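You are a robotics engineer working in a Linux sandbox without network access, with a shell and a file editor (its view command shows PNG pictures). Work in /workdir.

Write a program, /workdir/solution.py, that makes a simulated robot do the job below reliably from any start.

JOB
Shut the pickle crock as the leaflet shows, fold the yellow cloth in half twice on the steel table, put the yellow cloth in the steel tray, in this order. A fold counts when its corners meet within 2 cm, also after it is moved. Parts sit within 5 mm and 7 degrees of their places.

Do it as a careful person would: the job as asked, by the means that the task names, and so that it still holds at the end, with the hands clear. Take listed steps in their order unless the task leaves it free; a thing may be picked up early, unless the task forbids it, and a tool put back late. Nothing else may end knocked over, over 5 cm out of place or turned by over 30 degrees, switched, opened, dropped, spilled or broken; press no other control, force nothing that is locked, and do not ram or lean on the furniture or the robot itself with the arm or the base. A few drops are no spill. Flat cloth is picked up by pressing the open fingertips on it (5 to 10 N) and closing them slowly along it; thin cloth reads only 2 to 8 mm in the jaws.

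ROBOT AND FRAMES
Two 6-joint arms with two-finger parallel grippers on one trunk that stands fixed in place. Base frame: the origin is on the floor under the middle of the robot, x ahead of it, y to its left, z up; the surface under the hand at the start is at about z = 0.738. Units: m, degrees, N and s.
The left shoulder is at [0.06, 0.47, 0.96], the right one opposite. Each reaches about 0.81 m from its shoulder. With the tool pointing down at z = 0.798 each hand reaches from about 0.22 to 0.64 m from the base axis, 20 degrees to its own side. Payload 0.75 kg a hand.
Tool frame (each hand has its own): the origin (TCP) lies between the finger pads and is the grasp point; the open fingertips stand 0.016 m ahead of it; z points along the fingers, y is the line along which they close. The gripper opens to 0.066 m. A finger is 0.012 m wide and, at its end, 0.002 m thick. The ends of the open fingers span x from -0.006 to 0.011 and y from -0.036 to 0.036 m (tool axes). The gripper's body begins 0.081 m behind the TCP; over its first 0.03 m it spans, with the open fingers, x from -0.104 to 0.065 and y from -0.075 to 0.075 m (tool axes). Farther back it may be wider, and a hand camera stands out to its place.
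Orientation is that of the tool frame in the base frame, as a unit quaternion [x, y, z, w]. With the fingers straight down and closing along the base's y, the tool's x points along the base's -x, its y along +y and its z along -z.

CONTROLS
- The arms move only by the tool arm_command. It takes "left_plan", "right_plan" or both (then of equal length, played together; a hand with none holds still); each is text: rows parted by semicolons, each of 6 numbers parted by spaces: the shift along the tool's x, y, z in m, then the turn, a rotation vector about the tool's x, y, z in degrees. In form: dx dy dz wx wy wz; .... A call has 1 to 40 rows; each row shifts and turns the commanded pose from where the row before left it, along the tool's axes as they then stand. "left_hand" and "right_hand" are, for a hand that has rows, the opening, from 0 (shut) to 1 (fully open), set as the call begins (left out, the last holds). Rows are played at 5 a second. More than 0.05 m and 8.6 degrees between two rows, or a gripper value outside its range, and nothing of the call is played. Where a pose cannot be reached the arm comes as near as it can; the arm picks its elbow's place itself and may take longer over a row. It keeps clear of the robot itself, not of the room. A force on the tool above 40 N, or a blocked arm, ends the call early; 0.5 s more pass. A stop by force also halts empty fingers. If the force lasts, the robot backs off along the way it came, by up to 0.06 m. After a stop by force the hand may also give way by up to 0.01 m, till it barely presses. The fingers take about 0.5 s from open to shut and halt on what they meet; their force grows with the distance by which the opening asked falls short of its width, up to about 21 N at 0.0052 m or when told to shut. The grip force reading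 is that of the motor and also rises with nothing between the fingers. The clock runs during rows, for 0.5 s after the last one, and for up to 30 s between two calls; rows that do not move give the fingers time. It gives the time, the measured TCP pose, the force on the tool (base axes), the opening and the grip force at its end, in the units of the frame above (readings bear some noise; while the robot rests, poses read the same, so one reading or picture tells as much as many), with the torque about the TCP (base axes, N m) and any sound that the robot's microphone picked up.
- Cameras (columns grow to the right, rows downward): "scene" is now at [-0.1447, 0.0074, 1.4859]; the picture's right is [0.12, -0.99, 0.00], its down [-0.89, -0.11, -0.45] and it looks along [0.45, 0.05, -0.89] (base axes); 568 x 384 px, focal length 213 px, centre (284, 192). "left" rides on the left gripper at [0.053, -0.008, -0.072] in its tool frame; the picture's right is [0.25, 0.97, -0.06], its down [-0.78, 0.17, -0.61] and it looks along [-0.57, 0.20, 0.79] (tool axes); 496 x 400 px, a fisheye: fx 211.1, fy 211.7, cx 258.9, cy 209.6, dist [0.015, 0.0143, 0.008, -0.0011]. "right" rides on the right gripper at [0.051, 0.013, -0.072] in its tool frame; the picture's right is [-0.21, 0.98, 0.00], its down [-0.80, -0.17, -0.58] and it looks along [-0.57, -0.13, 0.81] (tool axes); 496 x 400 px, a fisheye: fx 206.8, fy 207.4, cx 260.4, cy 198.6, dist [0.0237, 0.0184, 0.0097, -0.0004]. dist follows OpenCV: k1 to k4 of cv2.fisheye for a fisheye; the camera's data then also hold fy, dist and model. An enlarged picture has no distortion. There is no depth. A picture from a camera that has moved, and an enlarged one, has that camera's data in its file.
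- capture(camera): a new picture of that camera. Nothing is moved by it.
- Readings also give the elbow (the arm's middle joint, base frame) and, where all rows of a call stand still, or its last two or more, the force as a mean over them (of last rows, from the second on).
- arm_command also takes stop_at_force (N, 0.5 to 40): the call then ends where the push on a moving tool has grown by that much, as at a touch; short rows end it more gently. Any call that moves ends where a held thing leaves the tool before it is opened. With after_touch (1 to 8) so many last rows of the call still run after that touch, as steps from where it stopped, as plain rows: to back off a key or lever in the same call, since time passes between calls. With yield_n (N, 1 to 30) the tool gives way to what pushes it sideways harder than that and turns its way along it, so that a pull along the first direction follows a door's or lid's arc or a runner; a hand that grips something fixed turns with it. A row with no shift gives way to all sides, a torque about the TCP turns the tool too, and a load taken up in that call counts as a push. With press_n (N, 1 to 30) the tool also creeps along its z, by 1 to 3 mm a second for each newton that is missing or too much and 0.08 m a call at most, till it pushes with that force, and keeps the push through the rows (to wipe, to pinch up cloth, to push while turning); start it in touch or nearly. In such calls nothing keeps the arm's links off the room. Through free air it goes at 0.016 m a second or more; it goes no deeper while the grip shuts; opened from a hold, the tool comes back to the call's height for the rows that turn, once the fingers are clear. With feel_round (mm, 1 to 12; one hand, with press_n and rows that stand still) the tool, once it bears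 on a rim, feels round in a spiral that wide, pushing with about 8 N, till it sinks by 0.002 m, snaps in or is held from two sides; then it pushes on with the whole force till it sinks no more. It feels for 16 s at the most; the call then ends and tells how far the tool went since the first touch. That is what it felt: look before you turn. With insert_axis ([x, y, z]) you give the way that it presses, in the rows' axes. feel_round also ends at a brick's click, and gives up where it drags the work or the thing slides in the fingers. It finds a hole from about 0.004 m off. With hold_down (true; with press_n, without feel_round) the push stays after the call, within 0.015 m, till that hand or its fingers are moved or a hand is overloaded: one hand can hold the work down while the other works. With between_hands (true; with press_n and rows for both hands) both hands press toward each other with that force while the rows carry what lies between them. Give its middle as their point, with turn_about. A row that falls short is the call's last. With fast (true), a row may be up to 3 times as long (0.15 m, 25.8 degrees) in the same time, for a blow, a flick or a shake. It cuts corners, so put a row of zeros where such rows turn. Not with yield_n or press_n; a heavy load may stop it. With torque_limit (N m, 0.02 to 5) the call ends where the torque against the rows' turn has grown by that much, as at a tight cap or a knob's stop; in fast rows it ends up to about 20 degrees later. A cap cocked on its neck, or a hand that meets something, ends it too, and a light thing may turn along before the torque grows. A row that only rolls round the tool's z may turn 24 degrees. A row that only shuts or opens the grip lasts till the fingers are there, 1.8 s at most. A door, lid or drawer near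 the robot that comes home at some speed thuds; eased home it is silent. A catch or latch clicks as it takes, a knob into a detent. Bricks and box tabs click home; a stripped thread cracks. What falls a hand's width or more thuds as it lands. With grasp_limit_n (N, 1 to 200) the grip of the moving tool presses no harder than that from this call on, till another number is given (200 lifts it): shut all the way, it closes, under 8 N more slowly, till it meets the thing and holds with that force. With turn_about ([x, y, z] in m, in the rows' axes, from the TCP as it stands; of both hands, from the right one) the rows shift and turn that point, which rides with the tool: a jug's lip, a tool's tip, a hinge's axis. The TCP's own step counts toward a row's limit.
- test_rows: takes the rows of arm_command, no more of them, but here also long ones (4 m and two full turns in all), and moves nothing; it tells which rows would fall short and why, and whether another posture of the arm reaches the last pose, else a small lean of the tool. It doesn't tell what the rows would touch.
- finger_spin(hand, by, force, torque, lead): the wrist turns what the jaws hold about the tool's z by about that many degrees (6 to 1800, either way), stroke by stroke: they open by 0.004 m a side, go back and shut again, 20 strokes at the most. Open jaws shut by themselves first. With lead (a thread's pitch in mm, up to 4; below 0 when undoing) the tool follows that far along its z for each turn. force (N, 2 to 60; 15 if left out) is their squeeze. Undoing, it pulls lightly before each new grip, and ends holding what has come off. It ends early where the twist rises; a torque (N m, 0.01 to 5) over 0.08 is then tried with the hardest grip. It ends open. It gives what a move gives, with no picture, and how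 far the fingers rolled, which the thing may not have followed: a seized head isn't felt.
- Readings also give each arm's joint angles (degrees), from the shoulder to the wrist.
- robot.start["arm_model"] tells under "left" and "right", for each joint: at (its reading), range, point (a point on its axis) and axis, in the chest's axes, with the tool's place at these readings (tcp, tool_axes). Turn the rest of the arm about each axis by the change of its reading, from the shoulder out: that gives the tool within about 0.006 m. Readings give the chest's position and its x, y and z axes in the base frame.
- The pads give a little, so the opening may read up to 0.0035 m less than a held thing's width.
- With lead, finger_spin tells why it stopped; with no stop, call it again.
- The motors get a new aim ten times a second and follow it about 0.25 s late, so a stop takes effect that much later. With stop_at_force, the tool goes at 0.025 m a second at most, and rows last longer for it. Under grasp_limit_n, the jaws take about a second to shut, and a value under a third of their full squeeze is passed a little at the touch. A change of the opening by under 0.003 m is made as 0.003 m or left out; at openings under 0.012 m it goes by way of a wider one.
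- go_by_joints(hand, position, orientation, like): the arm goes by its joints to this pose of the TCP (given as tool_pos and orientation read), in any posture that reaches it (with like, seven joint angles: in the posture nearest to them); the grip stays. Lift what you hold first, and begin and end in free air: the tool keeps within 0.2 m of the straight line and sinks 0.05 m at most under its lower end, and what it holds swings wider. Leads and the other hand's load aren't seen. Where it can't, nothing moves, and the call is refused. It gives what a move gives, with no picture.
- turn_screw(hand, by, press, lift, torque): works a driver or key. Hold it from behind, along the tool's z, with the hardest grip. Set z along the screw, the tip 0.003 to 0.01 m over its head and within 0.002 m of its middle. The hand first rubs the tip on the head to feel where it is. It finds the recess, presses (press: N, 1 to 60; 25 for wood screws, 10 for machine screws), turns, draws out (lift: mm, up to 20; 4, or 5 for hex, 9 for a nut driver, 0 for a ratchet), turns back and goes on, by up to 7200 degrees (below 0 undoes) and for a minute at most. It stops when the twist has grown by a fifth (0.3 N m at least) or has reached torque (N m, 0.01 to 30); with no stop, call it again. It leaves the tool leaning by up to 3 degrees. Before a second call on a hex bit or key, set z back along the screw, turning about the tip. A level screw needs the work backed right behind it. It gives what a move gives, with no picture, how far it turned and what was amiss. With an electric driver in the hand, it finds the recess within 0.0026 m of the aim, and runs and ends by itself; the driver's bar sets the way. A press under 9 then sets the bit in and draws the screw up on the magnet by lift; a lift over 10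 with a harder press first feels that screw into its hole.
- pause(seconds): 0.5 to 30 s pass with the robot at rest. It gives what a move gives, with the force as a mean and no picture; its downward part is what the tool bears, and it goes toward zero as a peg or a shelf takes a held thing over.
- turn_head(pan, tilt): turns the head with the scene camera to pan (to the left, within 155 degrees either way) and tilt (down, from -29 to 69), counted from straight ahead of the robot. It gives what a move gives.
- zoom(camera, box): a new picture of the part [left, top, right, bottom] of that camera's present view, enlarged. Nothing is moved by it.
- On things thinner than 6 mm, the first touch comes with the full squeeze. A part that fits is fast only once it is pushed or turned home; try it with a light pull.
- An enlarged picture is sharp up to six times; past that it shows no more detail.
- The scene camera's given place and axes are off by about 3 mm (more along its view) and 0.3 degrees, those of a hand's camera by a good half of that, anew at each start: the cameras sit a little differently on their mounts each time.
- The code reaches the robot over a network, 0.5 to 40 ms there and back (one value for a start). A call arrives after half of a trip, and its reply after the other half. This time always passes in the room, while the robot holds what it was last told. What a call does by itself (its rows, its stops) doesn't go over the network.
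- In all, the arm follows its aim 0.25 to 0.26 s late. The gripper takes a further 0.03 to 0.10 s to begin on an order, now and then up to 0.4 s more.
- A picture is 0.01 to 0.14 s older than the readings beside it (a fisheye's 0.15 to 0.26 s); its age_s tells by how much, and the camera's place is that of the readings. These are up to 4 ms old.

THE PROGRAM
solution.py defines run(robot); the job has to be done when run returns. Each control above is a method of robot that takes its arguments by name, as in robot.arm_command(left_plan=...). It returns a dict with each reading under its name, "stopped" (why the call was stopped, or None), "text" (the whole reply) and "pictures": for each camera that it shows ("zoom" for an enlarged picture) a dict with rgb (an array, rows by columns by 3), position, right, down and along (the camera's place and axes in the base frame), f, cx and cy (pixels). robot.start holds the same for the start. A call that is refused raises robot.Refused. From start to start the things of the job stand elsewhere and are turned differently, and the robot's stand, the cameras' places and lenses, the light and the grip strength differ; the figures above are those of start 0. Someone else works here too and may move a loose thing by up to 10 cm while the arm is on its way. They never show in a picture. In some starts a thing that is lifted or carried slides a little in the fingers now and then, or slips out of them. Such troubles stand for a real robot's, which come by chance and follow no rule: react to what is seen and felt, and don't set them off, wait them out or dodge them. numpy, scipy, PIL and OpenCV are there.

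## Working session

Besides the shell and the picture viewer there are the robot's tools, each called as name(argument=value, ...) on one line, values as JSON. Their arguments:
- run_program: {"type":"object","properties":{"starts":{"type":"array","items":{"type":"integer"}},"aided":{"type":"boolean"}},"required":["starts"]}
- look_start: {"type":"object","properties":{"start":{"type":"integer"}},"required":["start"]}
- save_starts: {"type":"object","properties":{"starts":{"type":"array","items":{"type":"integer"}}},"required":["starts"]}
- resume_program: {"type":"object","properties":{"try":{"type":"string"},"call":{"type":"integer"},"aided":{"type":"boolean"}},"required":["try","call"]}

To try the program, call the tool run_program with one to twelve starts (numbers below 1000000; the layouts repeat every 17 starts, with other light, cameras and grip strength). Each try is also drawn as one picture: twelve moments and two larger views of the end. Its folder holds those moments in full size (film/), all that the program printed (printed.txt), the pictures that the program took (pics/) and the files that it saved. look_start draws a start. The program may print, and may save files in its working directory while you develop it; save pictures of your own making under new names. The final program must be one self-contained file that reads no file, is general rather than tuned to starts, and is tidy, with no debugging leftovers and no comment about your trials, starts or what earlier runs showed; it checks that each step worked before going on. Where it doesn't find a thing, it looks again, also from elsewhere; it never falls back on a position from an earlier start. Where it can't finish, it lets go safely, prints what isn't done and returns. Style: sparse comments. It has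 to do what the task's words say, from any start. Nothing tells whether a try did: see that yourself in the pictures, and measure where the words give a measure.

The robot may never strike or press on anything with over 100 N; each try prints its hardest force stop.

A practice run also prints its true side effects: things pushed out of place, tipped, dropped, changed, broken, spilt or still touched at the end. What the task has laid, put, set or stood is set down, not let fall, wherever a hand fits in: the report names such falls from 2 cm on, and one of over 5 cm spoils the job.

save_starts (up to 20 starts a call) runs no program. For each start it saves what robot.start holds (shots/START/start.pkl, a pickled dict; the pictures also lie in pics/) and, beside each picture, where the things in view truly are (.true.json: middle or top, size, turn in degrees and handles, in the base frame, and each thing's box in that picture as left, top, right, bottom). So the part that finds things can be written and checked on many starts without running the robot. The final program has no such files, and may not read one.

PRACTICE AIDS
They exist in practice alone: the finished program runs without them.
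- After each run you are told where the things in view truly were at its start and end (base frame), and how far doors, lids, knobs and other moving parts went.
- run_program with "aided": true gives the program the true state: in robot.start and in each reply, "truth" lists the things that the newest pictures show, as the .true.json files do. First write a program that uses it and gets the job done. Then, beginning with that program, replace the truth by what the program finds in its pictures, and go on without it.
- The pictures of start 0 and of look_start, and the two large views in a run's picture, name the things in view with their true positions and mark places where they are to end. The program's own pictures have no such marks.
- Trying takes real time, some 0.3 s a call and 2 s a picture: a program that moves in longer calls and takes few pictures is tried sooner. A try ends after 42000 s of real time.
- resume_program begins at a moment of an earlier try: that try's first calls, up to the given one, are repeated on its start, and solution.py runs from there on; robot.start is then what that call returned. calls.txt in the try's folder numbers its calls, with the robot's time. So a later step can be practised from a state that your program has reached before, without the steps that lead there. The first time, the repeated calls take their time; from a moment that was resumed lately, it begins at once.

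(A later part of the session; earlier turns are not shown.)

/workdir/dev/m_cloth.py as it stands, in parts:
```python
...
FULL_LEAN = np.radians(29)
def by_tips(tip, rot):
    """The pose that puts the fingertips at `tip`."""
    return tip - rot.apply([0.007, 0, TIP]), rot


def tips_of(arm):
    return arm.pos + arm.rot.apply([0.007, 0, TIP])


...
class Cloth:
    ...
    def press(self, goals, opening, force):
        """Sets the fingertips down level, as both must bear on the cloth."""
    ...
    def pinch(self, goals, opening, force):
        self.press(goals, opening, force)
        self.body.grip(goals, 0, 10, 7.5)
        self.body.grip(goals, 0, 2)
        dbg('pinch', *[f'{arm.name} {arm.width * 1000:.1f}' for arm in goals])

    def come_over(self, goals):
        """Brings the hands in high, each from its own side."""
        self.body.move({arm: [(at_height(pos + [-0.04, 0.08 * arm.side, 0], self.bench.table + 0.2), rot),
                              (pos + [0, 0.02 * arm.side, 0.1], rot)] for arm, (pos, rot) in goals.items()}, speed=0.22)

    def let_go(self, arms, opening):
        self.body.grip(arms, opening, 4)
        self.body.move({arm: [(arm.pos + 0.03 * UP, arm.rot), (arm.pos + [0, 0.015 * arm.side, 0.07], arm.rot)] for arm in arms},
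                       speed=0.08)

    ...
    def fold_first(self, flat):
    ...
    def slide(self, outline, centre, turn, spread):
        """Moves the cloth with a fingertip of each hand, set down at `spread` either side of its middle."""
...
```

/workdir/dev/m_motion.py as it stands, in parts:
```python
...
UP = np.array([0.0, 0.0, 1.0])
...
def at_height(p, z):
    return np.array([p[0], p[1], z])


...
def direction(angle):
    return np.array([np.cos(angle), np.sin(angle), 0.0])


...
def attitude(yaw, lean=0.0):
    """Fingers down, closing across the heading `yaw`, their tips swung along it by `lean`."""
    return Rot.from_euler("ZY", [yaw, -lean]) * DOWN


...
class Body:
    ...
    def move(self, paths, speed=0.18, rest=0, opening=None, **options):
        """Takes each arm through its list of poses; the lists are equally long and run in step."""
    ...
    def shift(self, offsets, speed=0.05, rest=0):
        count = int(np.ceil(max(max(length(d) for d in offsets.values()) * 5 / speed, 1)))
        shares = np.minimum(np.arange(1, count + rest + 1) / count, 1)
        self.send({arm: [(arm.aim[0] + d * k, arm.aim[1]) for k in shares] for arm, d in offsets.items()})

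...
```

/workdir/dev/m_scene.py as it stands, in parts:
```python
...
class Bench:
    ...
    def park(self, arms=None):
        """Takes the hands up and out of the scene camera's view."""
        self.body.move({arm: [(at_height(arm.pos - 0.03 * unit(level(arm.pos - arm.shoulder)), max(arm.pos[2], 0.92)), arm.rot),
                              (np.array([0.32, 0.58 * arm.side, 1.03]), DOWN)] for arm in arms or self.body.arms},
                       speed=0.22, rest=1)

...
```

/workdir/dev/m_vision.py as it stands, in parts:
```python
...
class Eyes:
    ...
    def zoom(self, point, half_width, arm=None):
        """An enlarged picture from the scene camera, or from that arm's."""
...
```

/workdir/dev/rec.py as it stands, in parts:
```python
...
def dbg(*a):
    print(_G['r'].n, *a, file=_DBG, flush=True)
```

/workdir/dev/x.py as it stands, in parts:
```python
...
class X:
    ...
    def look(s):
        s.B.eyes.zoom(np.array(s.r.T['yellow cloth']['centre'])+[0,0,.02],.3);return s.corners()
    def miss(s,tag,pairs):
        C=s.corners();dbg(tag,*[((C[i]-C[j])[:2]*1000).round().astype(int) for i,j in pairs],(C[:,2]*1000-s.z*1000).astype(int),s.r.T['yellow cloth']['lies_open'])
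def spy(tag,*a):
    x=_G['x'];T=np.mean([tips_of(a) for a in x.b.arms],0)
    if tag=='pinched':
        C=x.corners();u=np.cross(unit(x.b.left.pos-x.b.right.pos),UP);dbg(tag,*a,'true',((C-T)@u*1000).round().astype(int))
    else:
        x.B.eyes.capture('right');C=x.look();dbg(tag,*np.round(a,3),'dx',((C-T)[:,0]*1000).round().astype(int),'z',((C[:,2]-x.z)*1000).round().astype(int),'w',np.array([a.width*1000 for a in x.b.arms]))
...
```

```bash
cd /workdir/dev; cat > t24.py <<'E'
def I(v): return (np.array(v)*1000).round().astype(int)
def fold2(x,bias,op=.045,F=14,half=.062):
    c,B,b=x.c,x.B,x.b;flat=c.look()
    c.fold_first(flat);strip=c.look(.004);x.miss('FOLD1',[(3,0),(2,1)])
    c.slide(strip,np.array([np.clip(B.near_edge+.185,.41,.455),np.clip(.5*flat.centre[1],-.02,.03),strip.centre[2]]),-np.pi/2-.08-strip.yaw,.095*strip.aside-.04*strip.ahead)
    strip=c.look(.004,.394)
    goals={arm:by_tips(strip.centre+half*arm.side*strip.aside-bias*strip.ahead,attitude(strip.yaw-arm.side*np.pi/2,FULL_LEAN)) for arm in b.arms}
    c.come_over(goals);c.pinch(goals,op,F)
    s=max(B.near_edge+.005,.245);h=.175;Y=np.clip(.3*flat.centre[1],-.02,.01)
    def go(*st,speed=.08,rest=0): b.move({arm:[by_tips(np.array([s+q[0],Y+half*arm.side,x.z+q[1]]),attitude(-arm.side*np.pi/2,FULL_LEAN)) for q in st] for arm in b.arms},speed=speed,rest=rest)
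    R=.53-s;go((strip.centre[0]-s,h),(.1,h+.06),(0,h+.06),speed=.1,rest=6);spy('hang')
    go((0,h+.03),(.1,h-.015),(R-.04,.025),(R,.012),rest=2)
    c.let_go(goals,.035);c.look(.008);x.miss('FOLD2',[(1,0),(2,0),(3,0)])
def main(x):
    c,B,b=x.c,x.B,x.b;fold2(x,.016);arm=b.right;F={0:3,9:6,10:4,13:2,14:3,15:9}[x.sid]
    C=x.look()
    for yaw,lean in((-np.pi/2,.45),(-.7,.3)):
        b.move({b.left:[by_tips(at_height(C.mean(0),x.z+.15),attitude(yaw,lean)),by_tips(at_height(C.mean(0)+.03*direction(yaw),x.z+.05),attitude(yaw,lean))]},rest=3,opening=.066);B.eyes.zoom(C.mean(0),.05,b.left)
    B.park()
    def tube(C,du,dv):
        a=(C[0,1]-C[1,1])/.19;return at_height(C[1]+du*direction(a)-(.148-dv)*direction(a+np.pi/2),x.z+.006)
    def log(tag,C,T):
        D=x.look();dbg(tag,'tip',I((tips_of(arm)-T)[:2]),*I((D-C)[[1,2,3,0],:2]));return D,tips_of(arm)
    for du,dv,moves in((.02,.012,((-1,0),(0,-1),(0,1),(1,0))),(.1,.012,((-1,0),(1,0))),(.07,.075,((-1,0),(1,0)))):
        C=x.look();tip=tube(C,du,dv);rot=attitude(.6,.2);goals={arm:by_tips(tip,rot)};c.come_over(goals);c.press(goals,.004,F);T=tips_of(arm);dbg('at',du,dv,'push',arm.push)
        for m in moves:
            b.shift({arm:np.r_[m,0]*.022},.03,2);C,T=log(f' drag{m}',C,T)
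        c.let_go(goals,.004)
    C=x.look();tip=tube(C,.025,.018);rot=attitude(0,.1);goals={arm:by_tips(tip,rot)};c.pinch(goals,.03,7);C,T=log('pinch',C,tips_of(arm))
    b.shift({arm:.03*UP},.03,2);C,T=log(' lift',C,T)
    for m in((-1,0),(0,-1),(0,1),(1,0)):
        b.shift({arm:np.r_[m,0]*.02},.03,2);C,T=log(f' move{m}',C,T)
    c.let_go(goals,.03);log(' free',C,T);c.look(.008)
E
./mk t24.py
```

```text
(no output)
```

run_program(starts=[0,9,10,13,15], aided=true)

```text
start 0: the program ran to its end; ended at 237 s after 150 calls; force stops 0; side effects: none; picture: runs/032_start0/film.png
truly, at the start (base frame, m): wooden disc middle [0.398, 0.345, 0.767], turned -89.0 degrees; stone ring middle [0.528, 0.217, 0.755], turned -78.0 degrees; stone ring middle [0.599, 0.233, 0.752], turned -84.0 degrees; crock lid middle [0.32, 0.242, 0.767], turned -89.0 degrees; yellow cloth middle [0.428, -0.04, 0.739], its own corners [[0.29, 0.163, 0.739], [0.27, -0.233, 0.743], [0.568, -0.244, 0.739], [0.584, 0.153, 0.739]], 100% lying open; steel table top [0.585, -0.041, 0.738], turned -89.0 degrees; cloth tray top [0.464, -0.397, 0.742], turned -103.0 degrees; crock work board middle [0.423, 0.291, 0.742], turned -89.0 degrees; pickle crock middle [0.525, 0.335, 0.796], turned -89.0 degrees
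truly, at the end (base frame, m): wooden disc middle [0.398, 0.345, 0.767], turned -89.0 degrees; stone ring middle [0.528, 0.217, 0.755], turned -78.0 degrees; stone ring middle [0.599, 0.233, 0.752], turned -84.0 degrees; crock lid middle [0.32, 0.242, 0.767], turned -89.0 degrees; yellow cloth middle [0.413, -0.005, 0.744], its own corners [[0.322, 0.06, 0.739], [0.329, 0.081, 0.747], [0.334, 0.084, 0.739], [0.31, 0.057, 0.741]], 27% lying open; cloth tray top [0.464, -0.397, 0.742], turned -103.0 degrees; crock work board middle [0.423, 0.291, 0.742], turned -89.0 degrees; steel tray middle [0.464, -0.397, 0.749], turned -103.0 degrees; pickle crock middle [0.525, 0.335, 0.796], turned -89.0 degrees; pickle crock leaflet middle [0.78, -0.05, 0.871], turned -95.0 degrees

start 9: the program ran to its end; ended at 240 s after 153 calls; force stops 0; side effects: none; picture: runs/032_start9/film.png
truly, at the start (base frame, m): wooden disc middle [0.426, 0.297, 0.767], turned -110.0 degrees; stone ring middle [0.441, 0.129, 0.755], turned -9.0 degrees; stone ring middle [0.627, 0.124, 0.751], turned 57.0 degrees; crock lid middle [0.338, 0.17, 0.767], turned -95.0 degrees; yellow cloth middle [0.425, -0.126, 0.739], its own corners [[0.296, 0.083, 0.739], [0.258, -0.312, 0.743], [0.555, -0.337, 0.739], [0.59, 0.059, 0.74]], 100% lying open; steel table top [0.569, -0.141, 0.738], turned -95.0 degrees; cloth tray top [0.423, -0.456, 0.742], turned -94.0 degrees; crock work board middle [0.446, 0.207, 0.742], turned -95.0 degrees; pickle crock middle [0.552, 0.239, 0.796], turned -95.0 degrees; steel tray middle [0.423, -0.456, 0.749], turned -94.0 degrees; pickle crock leaflet middle [0.761, -0.095, 0.871], turned -95.0 degrees
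truly, at the end (base frame, m): wooden disc middle [0.426, 0.297, 0.767], turned -110.0 degrees; stone ring middle [0.441, 0.129, 0.755], turned -9.0 degrees; stone ring middle [0.627, 0.124, 0.751], turned 57.0 degrees; crock lid middle [0.338, 0.17, 0.767], turned -95.0 degrees; yellow cloth middle [0.416, -0.008, 0.742], its own corners [[0.322, 0.07, 0.74], [0.338, 0.068, 0.749], [0.337, 0.068, 0.742], [0.307, 0.059, 0.743]], 27% lying open; steel table top [0.569, -0.141, 0.738], turned -95.0 degrees; cloth tray top [0.423, -0.456, 0.742], turned -94.0 degrees; crock work board middle [0.446, 0.207, 0.742], turned -95.0 degrees; pickle crock middle [0.552, 0.239, 0.796], turned -95.0 degrees; pickle crock leaflet middle [0.761, -0.095, 0.871], turned -95.0 degrees; steel tray middle [0.423, -0.456, 0.749], turned -94.0 degrees

start 10: the program ran to its end; ended at 259 s after 168 calls; force stops 0; side effects: none; picture: runs/032_start10/film.png
truly, at the start (base frame, m): wooden disc middle [0.352, 0.491, 0.768], turned -148.0 degrees; stone ring middle [0.457, 0.341, 0.756], turned -83.0 degrees; stone ring middle [0.591, 0.335, 0.755], turned -127.0 degrees; crock lid middle [0.313, 0.35, 0.768], turned -83.0 degrees; yellow cloth middle [0.447, 0.067, 0.74], its own corners [[0.281, 0.248, 0.74], [0.319, -0.146, 0.744], [0.615, -0.114, 0.74], [0.574, 0.281, 0.741]], 100% lying open; steel table top [0.603, 0.094, 0.74], turned -83.0 degrees; cloth tray top [0.457, -0.294, 0.743], turned -89.0 degrees; pickle crock middle [0.508, 0.462, 0.797], turned -83.0 degrees; crock work board middle [0.411, 0.408, 0.743], turned -83.0 degrees; steel tray middle [0.457, -0.294, 0.75], turned -89.0 degrees
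truly, at the end (base frame, m): wooden disc middle [0.352, 0.491, 0.768], turned -148.0 degrees; stone ring middle [0.457, 0.341, 0.756], turned -83.0 degrees; stone ring middle [0.591, 0.335, 0.755], turned -127.0 degrees; crock lid middle [0.313, 0.35, 0.768], turned -83.0 degrees; yellow cloth middle [0.386, 0.017, 0.745], its own corners [[0.292, 0.097, 0.74], [0.299, 0.082, 0.751], [0.298, 0.079, 0.744], [0.281, 0.094, 0.742]], 27% lying open; steel table top [0.603, 0.094, 0.74], turned -83.0 degrees; cloth tray top [0.457, -0.294, 0.743], turned -89.0 degrees; pickle crock middle [0.508, 0.462, 0.797], turned -83.0 degrees; crock work board middle [0.411, 0.408, 0.743], turned -83.0 degrees; steel tray middle [0.457, -0.294, 0.75], turned -89.0 degrees

start 13: the program ran to its end; ended at 248 s after 164 calls; force stops 0; side effects: none; picture: runs/032_start13/film.png
truly, at the start (base frame, m): wooden disc middle [0.327, 0.364, 0.776], turned 174.0 degrees; stone ring middle [0.47, 0.175, 0.764], turned 171.0 degrees; stone ring middle [0.6, 0.15, 0.756], turned -88.0 degrees; crock lid middle [0.292, 0.224, 0.776], turned -88.0 degrees; yellow cloth middle [0.404, -0.069, 0.748], its own corners [[0.25, 0.122, 0.748], [0.263, -0.275, 0.752], [0.561, -0.261, 0.748], [0.544, 0.136, 0.748]], 100% lying open; steel table top [0.562, -0.053, 0.747], turned -88.0 degrees; cloth tray top [0.453, -0.405, 0.751], turned -96.0 degrees; crock work board middle [0.394, 0.275, 0.751], turned -88.0 degrees; pickle crock middle [0.495, 0.321, 0.805], turned -88.0 degrees
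truly, at the end (base frame, m): wooden disc middle [0.327, 0.364, 0.776], turned 174.0 degrees; stone ring middle [0.47, 0.175, 0.764], turned 171.0 degrees; stone ring middle [0.6, 0.15, 0.756], turned -88.0 degrees; crock lid middle [0.292, 0.224, 0.776], turned -88.0 degrees; yellow cloth middle [0.4, -0.02, 0.751], its own corners [[0.319, 0.076, 0.748], [0.313, 0.042, 0.755], [0.335, 0.067, 0.752], [0.307, 0.072, 0.749]], 27% lying open; steel table top [0.562, -0.053, 0.747], turned -88.0 degrees; cloth tray top [0.453, -0.405, 0.751], turned -96.0 degrees; steel tray middle [0.453, -0.405, 0.758], turned -96.0 degrees; pickle crock middle [0.495, 0.321, 0.805], turned -88.0 degrees; crock work board middle [0.394, 0.275, 0.751], turned -88.0 degrees

start 15: the program ran to its end; ended at 260 s after 173 calls; force stops 0; side effects: none; picture: runs/032_start15/film.png
truly, at the start (base frame, m): wooden disc middle [0.378, 0.405, 0.765], turned -88.0 degrees; stone ring middle [0.437, 0.264, 0.753], turned -109.0 degrees; stone ring middle [0.518, 0.269, 0.753], turned -73.0 degrees; crock lid middle [0.302, 0.3, 0.765], turned -88.0 degrees; yellow cloth middle [0.397, 0.006, 0.737], its own corners [[0.24, 0.195, 0.737], [0.259, -0.201, 0.741], [0.556, -0.184, 0.737], [0.535, 0.213, 0.738]], 100% lying open; steel table top [0.572, 0.021, 0.736], turned -88.0 degrees; cloth tray top [0.423, -0.313, 0.74], turned -85.0 degrees; pickle crock middle [0.506, 0.396, 0.794], turned -88.0 degrees; crock work board middle [0.404, 0.35, 0.74], turned -88.0 degrees; steel tray middle [0.423, -0.313, 0.747], turned -85.0 degrees
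truly, at the end (base frame, m): wooden disc middle [0.378, 0.405, 0.765], turned -88.0 degrees; stone ring middle [0.437, 0.264, 0.753], turned -109.0 degrees; stone ring middle [0.518, 0.269, 0.753], turned -73.0 degrees; crock lid middle [0.302, 0.3, 0.765], turned -88.0 degrees; yellow cloth middle [0.393, 0.01, 0.741], its own corners [[0.324, 0.114, 0.737], [0.317, 0.079, 0.746], [0.328, 0.098, 0.742], [0.31, 0.111, 0.739]], 27% lying open; steel table top [0.572, 0.021, 0.736], turned -88.0 degrees; cloth tray top [0.423, -0.313, 0.74], turned -85.0 degrees; pickle crock middle [0.506, 0.396, 0.794], turned -88.0 degrees; crock work board middle [0.404, 0.35, 0.74], turned -88.0 degrees; steel tray middle [0.423, -0.313, 0.747], turned -85.0 degrees
```

```bash
cd /workdir/dev; EX='calib\|look\|slid\|true\|hang 0' ./dd 32 0 9 10 13 15 | cut -d' ' -f2- | tr -s ' ' | cut -c1-170
```

```text
0
pinch left 2.2 right 2.2
FOLD1 [9 5] [6 2] [2 8 1 1] 0.51
pinch left 3.8 right 2.4
hang dx [ 20 -23 -17 18] z [36 70 63 29] w [3.5 1.9]
FOLD2 [14 27] [14 24] [-12 -2] [1 8 1 3] 0.27
at 0.02 0.012 push 3.55
 drag(-1, 0) tip [-14 1] [-6 1] [-6 1] [-7 2] [-6 2]
 drag(0, -1) tip [ -9 -14] [-18 -15] [-18 -14] [-16 -15] [-17 -15]
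 drag(0, 1) tip [ 3 12] [12 11] [12 11] [10 12] [10 11]
 drag(1, 0) tip [15 4] [12 5] [12 5] [13 4] [13 5]
at 0.1 0.012 push 4.63
 drag(-1, 0) tip [-14 0] [-4 5] [-4 6] [-5 8] [-5 7]
 drag(1, 0) tip [8 4] [-3 0] [-3 0] [-1 -2] [-1 -1]
at 0.07 0.075 push 5.73
 drag(-1, 0) tip [-13 -3] [-10 2] [-9 2] [-10 2] [-10 2]
 drag(1, 0) tip [5 6] [5 5] [5 5] [5 5] [5 6]
pinch right 0.0
pinch tip [0 0] [-12 -14] [ -7 -10] [ -6 -10] [-6 -9]
STOP stopped in row 7 (right hand): the held thing left the tool; the commanded pose is now the measured one
send:170 < shift:204 < main:823 < run:792 Setback('stopped in row 7 (right hand): the held thing left the tool; the commanded pose is now the measured one')
9
pinch left 6.6 right 4.6
FOLD1 [9 3] [5 0] [2 7 1 1] 0.51
pinch left 7.0 right 8.8
hang dx [ 4 -20 -12 3] z [35 66 60 28] w [3.8 2.1]
FOLD2 [16 1] [15 -1] [-15 -12] [ 2 11 4 5] 0.27
at 0.02 0.012 push 7.81
 drag(-1, 0) tip [-14 0] [-4 3] [-5 2] [-5 4] [-4 3]
 drag(0, -1) tip [-10 -15] [-17 -15] [-16 -15] [-16 -16] [-17 -15]
 drag(0, 1) tip [ 4 11] [8 8] [7 8] [6 9] [7 8]
 drag(1, 0) tip [12 9] [ 9 10] [10 10] [10 9] [10 10]
at 0.1 0.012 push 6.94
 drag(-1, 0) tip [-15 -1] [-3 7] [-3 7] [-4 9] [-2 8]
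 drag(1, 0) tip [8 6] [-2 -1] [-1 0] [-1 -2] [-2 -1]
at 0.07 0.075 push 6.5
 drag(-1, 0) tip [-12 -2] [-10 -2] [-10 -2] [-10 -2] [-10 -2]
 drag(1, 0) tip [5 6] [3 5] [3 5] [3 6] [3 6]
pinch right 0.0
pinch tip [0 0] [-3 -6] [-2 -5] [-1 -6] [-2 -5]
STOP stopped in row 7 (right hand): the held thing left the tool; the commanded pose is now the measured one
send:170 < shift:204 < main:823 < run:792 Setback('stopped in row 7 (right hand): the held thing left the tool; the commanded pose is now the measured one')
10
pinch left 4.0 right 2.6
FOLD1 [4 3] [4 1] [2 8 1 1] 0.51
pinch left 6.4 right 3.5
hang dx [ 7 -20 -7 5] z [32 64 61 27] w [4.2 3.4]
FOLD2 [16 -6] [19 -7] [-11 -3] [ 1 13 6 3] 0.27
at 0.02 0.012 push 5.32
 drag(-1, 0) tip [-14 4] [-1 6] [-1 6] [0 8] [-1 7]
 drag(0, -1) tip [ -9 -15] [-15 -15] [-15 -15] [-15 -16] [-15 -15]
 drag(0, 1) tip [ 4 10] [8 8] [8 8] [7 9] [7 8]
 drag(1, 0) tip [15 6] [9 7] [9 7] [9 6] [9 7]
at 0.1 0.012 push 6.97
 drag(-1, 0) tip [-13 -1] [-1 7] [-1 7] [0 9] [-1 9]
 drag(1, 0) tip [7 6] [-2 1] [-2 1] [-3 -1] [-2 0]
at 0.07 0.075 push 7.85
 drag(-1, 0) tip [-15 -4] [-11 2] [-11 3] [-11 3] [-11 3]
 drag(1, 0) tip [5 7] [3 5] [3 5] [4 4] [3 4]
pinch right 6.4
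pinch tip [0 0] [-5 -7] [-2 -3] [-1 -2] [-1 -3]
 lift tip [-5 -8] [-24 -16] [-27 -17] [-15 -9] [-16 -8]
 move(-1, 0) tip [-18 -2] [-10 1] [-10 0] [-8 2] [-8 1]
 move(0, -1) tip [ -5 -16] [-14 -19] [-14 -18] [-15 -19] [-15 -17]
 move(0, 1) tip [ 6 16] [ 6 10] [4 8] [4 8] [4 7]
 move(1, 0) tip [14 5] [ 4 -2] [ 1 -2] [ 1 -1] [ 1 -1]
 free tip [ -6 -15] [-1 5] [0 1] [-1 0] [0 0]
13
pinch left 3.1 right 2.3
FOLD1 [4 4] [2 1] [2 7 1 1] 0.52
pinch left 4.3 right 3.8
hang dx [ 8 -5 2 9] z [32 61 58 25] w [4.2 3.7]
FOLD2 [18 -5] [19 -6] [-11 -6] [ 1 11 5 2] 0.27
at 0.02 0.012 push 3.64
 drag(-1, 0) tip [-14 0] [-5 2] [-5 2] [-4 3] [-4 3]
 drag(0, -1) tip [ -8 -14] [-16 -15] [-16 -15] [-16 -16] [-17 -16]
 drag(0, 1) tip [2 9] [5 6] [5 6] [4 6] [5 6]
 drag(1, 0) tip [15 5] [8 6] [8 6] [8 5] [8 5]
at 0.1 0.012 push 5.03
 drag(-1, 0) tip [-15 -1] [-3 7] [-3 7] [-4 9] [-3 8]
 drag(1, 0) tip [10 5] [-1 -1] [-1 -2] [-1 -3] [-1 -2]
at 0.07 0.075 push 5.41
 drag(-1, 0) tip [-16 -2] [-13 2] [-13 2] [-13 2] [-13 2]
 drag(1, 0) tip [9 5] [8 3] [8 4] [7 4] [8 4]
pinch right 8.4
pinch tip [0 0] [-3 -6] [0 0] [ 0 -1] [0 0]
 lift tip [-6 -8] [-5 -5] [-2 -3] [-2 -3] [-2 -3]
 move(-1, 0) tip [-19 1] [-6 3] [-2 5] [-1 9] [-1 7]
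 move(0, -1) tip [ -4 -18] [-17 -20] [-2 0] [-1 0] [0 1]
 move(0, 1) tip [ 4 16] [1 1] [0 0] [0 1] [0 0]
 move(1, 0) tip [16 4] [3 0] [0 0] [ 0 -1] [0 0]
 free tip [ -2 -13] [0 3] [0 0] [0 1] [0 0]
15
pinch left 2.2 right 2.2
FOLD1 [4 3] [2 1] [2 7 1 1] 0.52
pinch left 3.7 right 7.7
hang dx [ 1 -20 -2 1] z [33 67 60 26] w [3.7 2.9]
FOLD2 [20 0] [18 -4] [-13 -7] [ 1 12 5 3] 0.27
at 0.02 0.012 push 10.35
 drag(-1, 0) tip [-13 -1] [-9 -1] [-7 1] [-8 2] [-8 1]
 drag(0, -1) tip [-11 -13] [-18 -14] [-18 -14] [-17 -15] [-17 -14]
 drag(0, 1) tip [3 9] [4 7] [5 7] [5 7] [4 6]
 drag(1, 0) tip [10 9] [8 9] [7 9] [7 9] [ 7 10]
at 0.1 0.012 push 9.9
 drag(-1, 0) tip [-13 -2] [-2 6] [-2 6] [-2 8] [-1 6]
 drag(1, 0) tip [5 6] [-1 1] [0 1] [-1 1] [-1 1]
at 0.07 0.075 push 11.63
 drag(-1, 0) tip [-13 -3] [-12 -3] [-12 -3] [-12 -3] [-12 -2]
 drag(1, 0) tip [3 5] [1 5] [1 5] [2 4] [1 4]
pinch right 2.4
pinch tip [0 0] [-11 -15] [0 0] [1 0] [0 0]
 lift tip [-5 -9] [-2 -4] [2 1] [2 3] [2 2]
 move(-1, 0) tip [-19 -1] [-3 3] [0 4] [0 7] [1 6]
 move(0, -1) tip [ -4 -17] [-14 -19] [-12 -10] [-1 0] [ 0 -1]
 move(0, 1) tip [ 4 17] [2 4] [-1 0] [0 0] [0 0]
 move(1, 0) tip [15 4] [6 2] [-1 -1] [0 0] [0 0]
 free tip [ -4 -14] [0 3] [1 1] [0 0] [0 0]
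```

```bash
cd /workdir/dev; ls; cat m_motion.py
```

```text
a1.py
a10.py
a11.py
a12.py
a13.py
a14.py
a15.py
a16.py
a17.py
a18.py
a2.py
a3.py
a4.py
a5.py
a6.py
a7.py
a8.py
a9.py
base.py
cal.pkl
dd
env.py
f1.py
f2.py
ids.py
kin.py
last.py
lay.py
lg.py
m_cloth.py
m_motion.py
m_scene.py
m_vision.py
mk
mont.py
o1.txt
o2.txt
old
rec.py
show.py
survey.py
t1.py
t10.py
t11.py
t12.py
t13.py
t14.py
t15.py
t16.py
t17.py
t18.py
t19.py
t2.py
t20.py
t21.py
t22.py
t23.py
t24.py
t3.py
t4.py
t5.py
t6.py
t7.py
t8.py
t9.py
x.py
"""Shuts the pickle crock, folds the yellow cloth twice and lays it in the steel tray."""
from dataclasses import dataclass
from functools import cached_property
from itertools import product

import cv2
import numpy as np
from scipy import ndimage as ndi
from scipy.optimize import least_squares
from scipy.spatial.transform import Rotation as Rot

UP = np.array([0.0, 0.0, 1.0])
DOWN = Rot.from_quat([0, 1, 0, 0])
HANDS = ("left", "right")

# Arm and gripper (m)
UPPER_ARM, FOREARM, HAND_LENGTH = 0.30588, 0.3, 0.19975
TIP = 0.016
FULL_OPENING = 0.066
HAND_BOXES = (((-0.024, 0.024), 0.045, (-0.081, -0.035)), ((-0.036, 0.036), 0.075, (-0.105, -0.081)),
              ((-0.036, 0.036), 0.036, (-0.235, -0.105)), ((0.045, 0.068), 0.022, (-0.095, -0.06)),
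              ((-0.117, -0.07), 0.024, (-0.135, -0.085)))
HAND_POINTS = np.array([point for x, y, z in HAND_BOXES
                        for point in product(np.linspace(*x, 4), np.linspace(-y, y, 9), np.linspace(*z, 4))])


class Setback(Exception):
    """A step did not work out."""


# ---------------------------------------------------------------- geometry

def length(v):
    return np.linalg.norm(v, axis=-1)


def unit(v):
    return v / np.maximum(length(v), 1e-12)[..., None]


def level(v):
    return v * np.array([1.0, 1.0, 0.0])


def at_height(p, z):
    return np.array([p[0], p[1], z])


def heading(v):
    return np.arctan2(v[1], v[0])


def direction(angle):
    return np.array([np.cos(angle), np.sin(angle), 0.0])


def wrap(angle, period=2 * np.pi):
    return (angle + period / 2) % period - period / 2


def attitude(yaw, lean=0.0):
    """Fingers down, closing across the heading `yaw`, their tips swung along it by `lean`."""
    return Rot.from_euler("ZY", [yaw, -lean]) * DOWN


def grid(centre, yaw, half_x, half_y, cell):
    a, b = np.meshgrid(np.arange(-half_x, half_x, cell), np.arange(-half_y, half_y, cell), indexing="ij")
    return centre + a[..., None] * direction(yaw) + b[..., None] * direction(yaw + np.pi / 2)


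def box_corners(centre, yaw, size):
    return np.array([centre + direction(yaw) * size[0] * a / 2 + direction(yaw + np.pi / 2) * size[1] * b / 2
                     for a, b in ((-1, -1), (1, -1), (1, 1), (-1, 1))])


# ---------------------------------------------------------------- motion

class Arm:
    """One arm. `pos` and `rot` are its calibrated pose; `reading` and `aim` are in the motors' terms."""

    def __init__(self, name, start):
        self.name = name
        self.side = 1 if name == "left" else -1
        self.shoulder = np.add(start["chest position"], start["arm_model"][name]["point"][1])
        self.errors = np.zeros(17)
        self.lead = np.zeros(3)
        self.read(start)
        self.aim = self.reading

    def read(self, reply):
        self.reading = np.array(reply[self.name + "_tool_pos"], float), Rot.from_quat(reply[self.name + "_orientation"])
        self.pos, self.rot = self.corrected(*self.reading)
        self.push = reply.get(self.name + "_mean force", reply[self.name + "_wrist_force"])[2]
        self.width = reply[self.name + "_gripper_width"]

    def links(self, pos, rot):
        wrist = pos - HAND_LENGTH * rot.apply(UP)
        out = wrist - self.shoulder
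        span = min(length(out), UPPER_ARM + FOREARM - 1e-6)
        slope = np.arccos(unit(out)[2]) - np.arccos((UPPER_ARM ** 2 + span ** 2 - FOREARM ** 2) / (2 * UPPER_ARM * span))
        return self.shoulder + UPPER_ARM * (np.sin(slope) * unit(level(out)) + np.cos(slope) * UP), wrist

    def error_basis(self, pos, rot):
        """How joint offsets, sag, and shifts of tool and base move the tool: one twist a column."""
        elbow, wrist = self.links(pos, rot)
        axes = rot.as_matrix().T
        across, fore = unit(np.cross(UP, wrist - self.shoulder)), unit(wrist - elbow)
        hinges = [(UP, self.shoulder), (across, self.shoulder), (across, elbow), (fore, wrist),
                  (unit(np.cross(fore, axes[2])), wrist), *((axis, pos) for axis in axes)]
        turns = [np.r_[np.cross(axis, pos - point), axis] for axis, point in hinges]
        ahead = np.cross(across, UP)
        sags = [turns[1] * (unit(elbow - self.shoulder) @ ahead - 0.5), turns[2] * (fore @ ahead - 1),
                turns[4] * (axes[2] @ ahead)]
        return np.transpose(turns + sags + [np.r_[axis, 0, 0, 0] for axis in (*axes, *np.eye(3))])

    def likely_errors(self):
        """Maps unit normals to the arm's own errors, which mostly cancel at the fingertips."""
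        spread = np.r_[0.025, 0.015, 0.02, 0.04, 0.035, 0.003, 0.003, 0.05, [0.005] * 3, [0.0015] * 3]
        shift = self.error_basis(np.array([0.42, 0.22 * self.side, 0.88]), attitude(-0.3 * self.side))[:3, :14] / 0.002
        return np.linalg.cholesky(np.linalg.inv(np.diag(spread ** -2) + shift.T @ shift))

    def corrected(self, pos, rot):
        twist = self.error_basis(pos, rot) @ self.errors
        return pos + twist[:3], Rot.from_rotvec(twist[3:]) * rot

    def uncorrected(self, pos, rot):
        raw = pos, rot
        for _ in range(3):
            twist = self.error_basis(*raw) @ self.errors
            raw = pos - twist[:3], Rot.from_rotvec(-twist[3:]) * rot
        return raw

    def reaches(self, pos, rot, spare=0.012):
        pos, rot = self.uncorrected(pos, rot)
        pos = pos + spare * unit(level(pos - self.shoulder))
        elbow, wrist = self.links(pos, rot)
        return (length(wrist - self.shoulder) < UPPER_ARM + FOREARM and elbow[2] > self.shoulder[2] + 0.05
                and unit(wrist - elbow) @ rot.apply(UP) > -0.53)

    def bearing(self, pos):
        return heading(pos - self.shoulder)


class Body:
    """Moves the arms through poses given in the base frame."""

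    RUN_UP = ((-0.008, 0.025), (-0.008, 0.025), (-0.003, 0.025), (0.0015, 0.02), (0.0015, 0.012), (0, 0.005), (0, 0))

    def __init__(self, robot):
        self.robot = robot
        self.arms = self.left, self.right = [Arm(name, robot.start) for name in HANDS]

    def send(self, rows, still=False, **options):
        """Plays up to 40 commanded poses an arm."""
        for arm, poses in rows.items():
            steps = []
            for pos, rot in poses:
                back = arm.aim[1].inv()
                steps.append([*back.apply(pos - arm.aim[0]), *(back * rot).as_rotvec(degrees=True)])
                arm.aim = pos, rot
            options[arm.name + "_plan"] = ";".join(" ".join(f"{v:.6f}" for v in step) for step in steps)
        reply = self.robot.arm_command(**options)
        for arm in self.arms:
            arm.read(reply)
        short = [arm for arm in rows if f"{arm.name} hand out of reach" in reply["text"]]
        failed = reply["stopped"] or short and not still
        for arm in rows if failed else short:
            arm.aim, arm.lead = arm.reading, np.zeros(3)
        if failed and not still:
            raise Setback(reply["stopped"] or "a pose is out of reach")

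    def move(self, paths, speed=0.18, rest=0, opening=None, **options):
        """Takes each arm through its list of poses; the lists are equally long and run in step."""
        step = speed / 5
        turn = min(0.14, 5 * step)
        rows = {arm: [arm.aim] for arm in paths}
        for goals in zip(*paths.values()):
            legs = []
            for arm, (pos, rot) in zip(paths, goals):
                (here, held), (pos, rot) = rows[arm][-1], arm.uncorrected(pos, rot)
                legs.append((arm, here, held, pos + arm.lead - here, (held.inv() * rot).as_rotvec()))
            count = int(np.ceil(max(max(length(d) / step, length(w) / turn, 1) for *_, d, w in legs)))
            for arm, here, held, d, w in legs:
                rows[arm] += [(here + d * k, held * Rot.from_rotvec(w * k)) for k in np.arange(1, count + 1) / count]
        rows = {arm: poses[1:] + poses[-1:] * rest for arm, poses in rows.items()}
        if opening is not None:
            options.update({arm.name + "_hand": opening / FULL_OPENING for arm in paths})
        for first in range(0, max(map(len, rows.values())), 40):
            self.send({arm: poses[first:first + 40] for arm, poses in rows.items()}, **options)

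    def drag(self, paths, speed=0.05):
        """Moves on with the present lead over the true pose, and so with the present push."""
        leads = {arm: arm.lead for arm in paths}
        for arm in paths:
            arm.lead = arm.aim[0] - arm.reading[0]
        self.move({arm: [(pos, arm.aim[1] * arm.reading[1].inv() * rot) for pos, rot in poses] for arm, poses in paths.items()},
                  speed, rest=2)
        for arm in paths:
            arm.lead = leads[arm]

    def shift(self, offsets, speed=0.05, rest=0):
        count = int(np.ceil(max(max(length(d) for d in offsets.values()) * 5 / speed, 1)))
        shares = np.minimum(np.arange(1, count + rest + 1) / count, 1)
        self.send({arm: [(arm.aim[0] + d * k, arm.aim[1]) for k in shares] for arm, d in offsets.items()})

    def grip(self, arms, opening, rows=3, force=200):
        self.send({arm: [arm.aim] * rows for arm in arms}, still=True, grasp_limit_n=force,
                  **{arm.name + "_hand": opening / FULL_OPENING for arm in arms})

    def settle(self, goals, within=0.0015, tries=5):
        """Comes down onto the goals by the same short run-up until the joints' friction is made up for."""
        for _ in range(tries):
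            aside = {arm: direction(arm.bearing(pos) + np.pi / 2) for arm, (pos, _) in goals.items()}
            self.move({arm: [(pos + y * aside[arm] + z * UP, rot) for y, z in self.RUN_UP]
                       for arm, (pos, rot) in goals.items()}, speed=0.12, rest=2)
            misses = {arm: pos - arm.pos for arm, (pos, _) in goals.items()}
            goals = {arm: goal for arm, goal in goals.items() if length(misses[arm] * [1, 1, 0.2]) > within}
            if not goals:
                return
            for arm in goals:
                arm.lead = np.clip(arm.lead + 0.8 * misses[arm], -0.015, 0.015)
```

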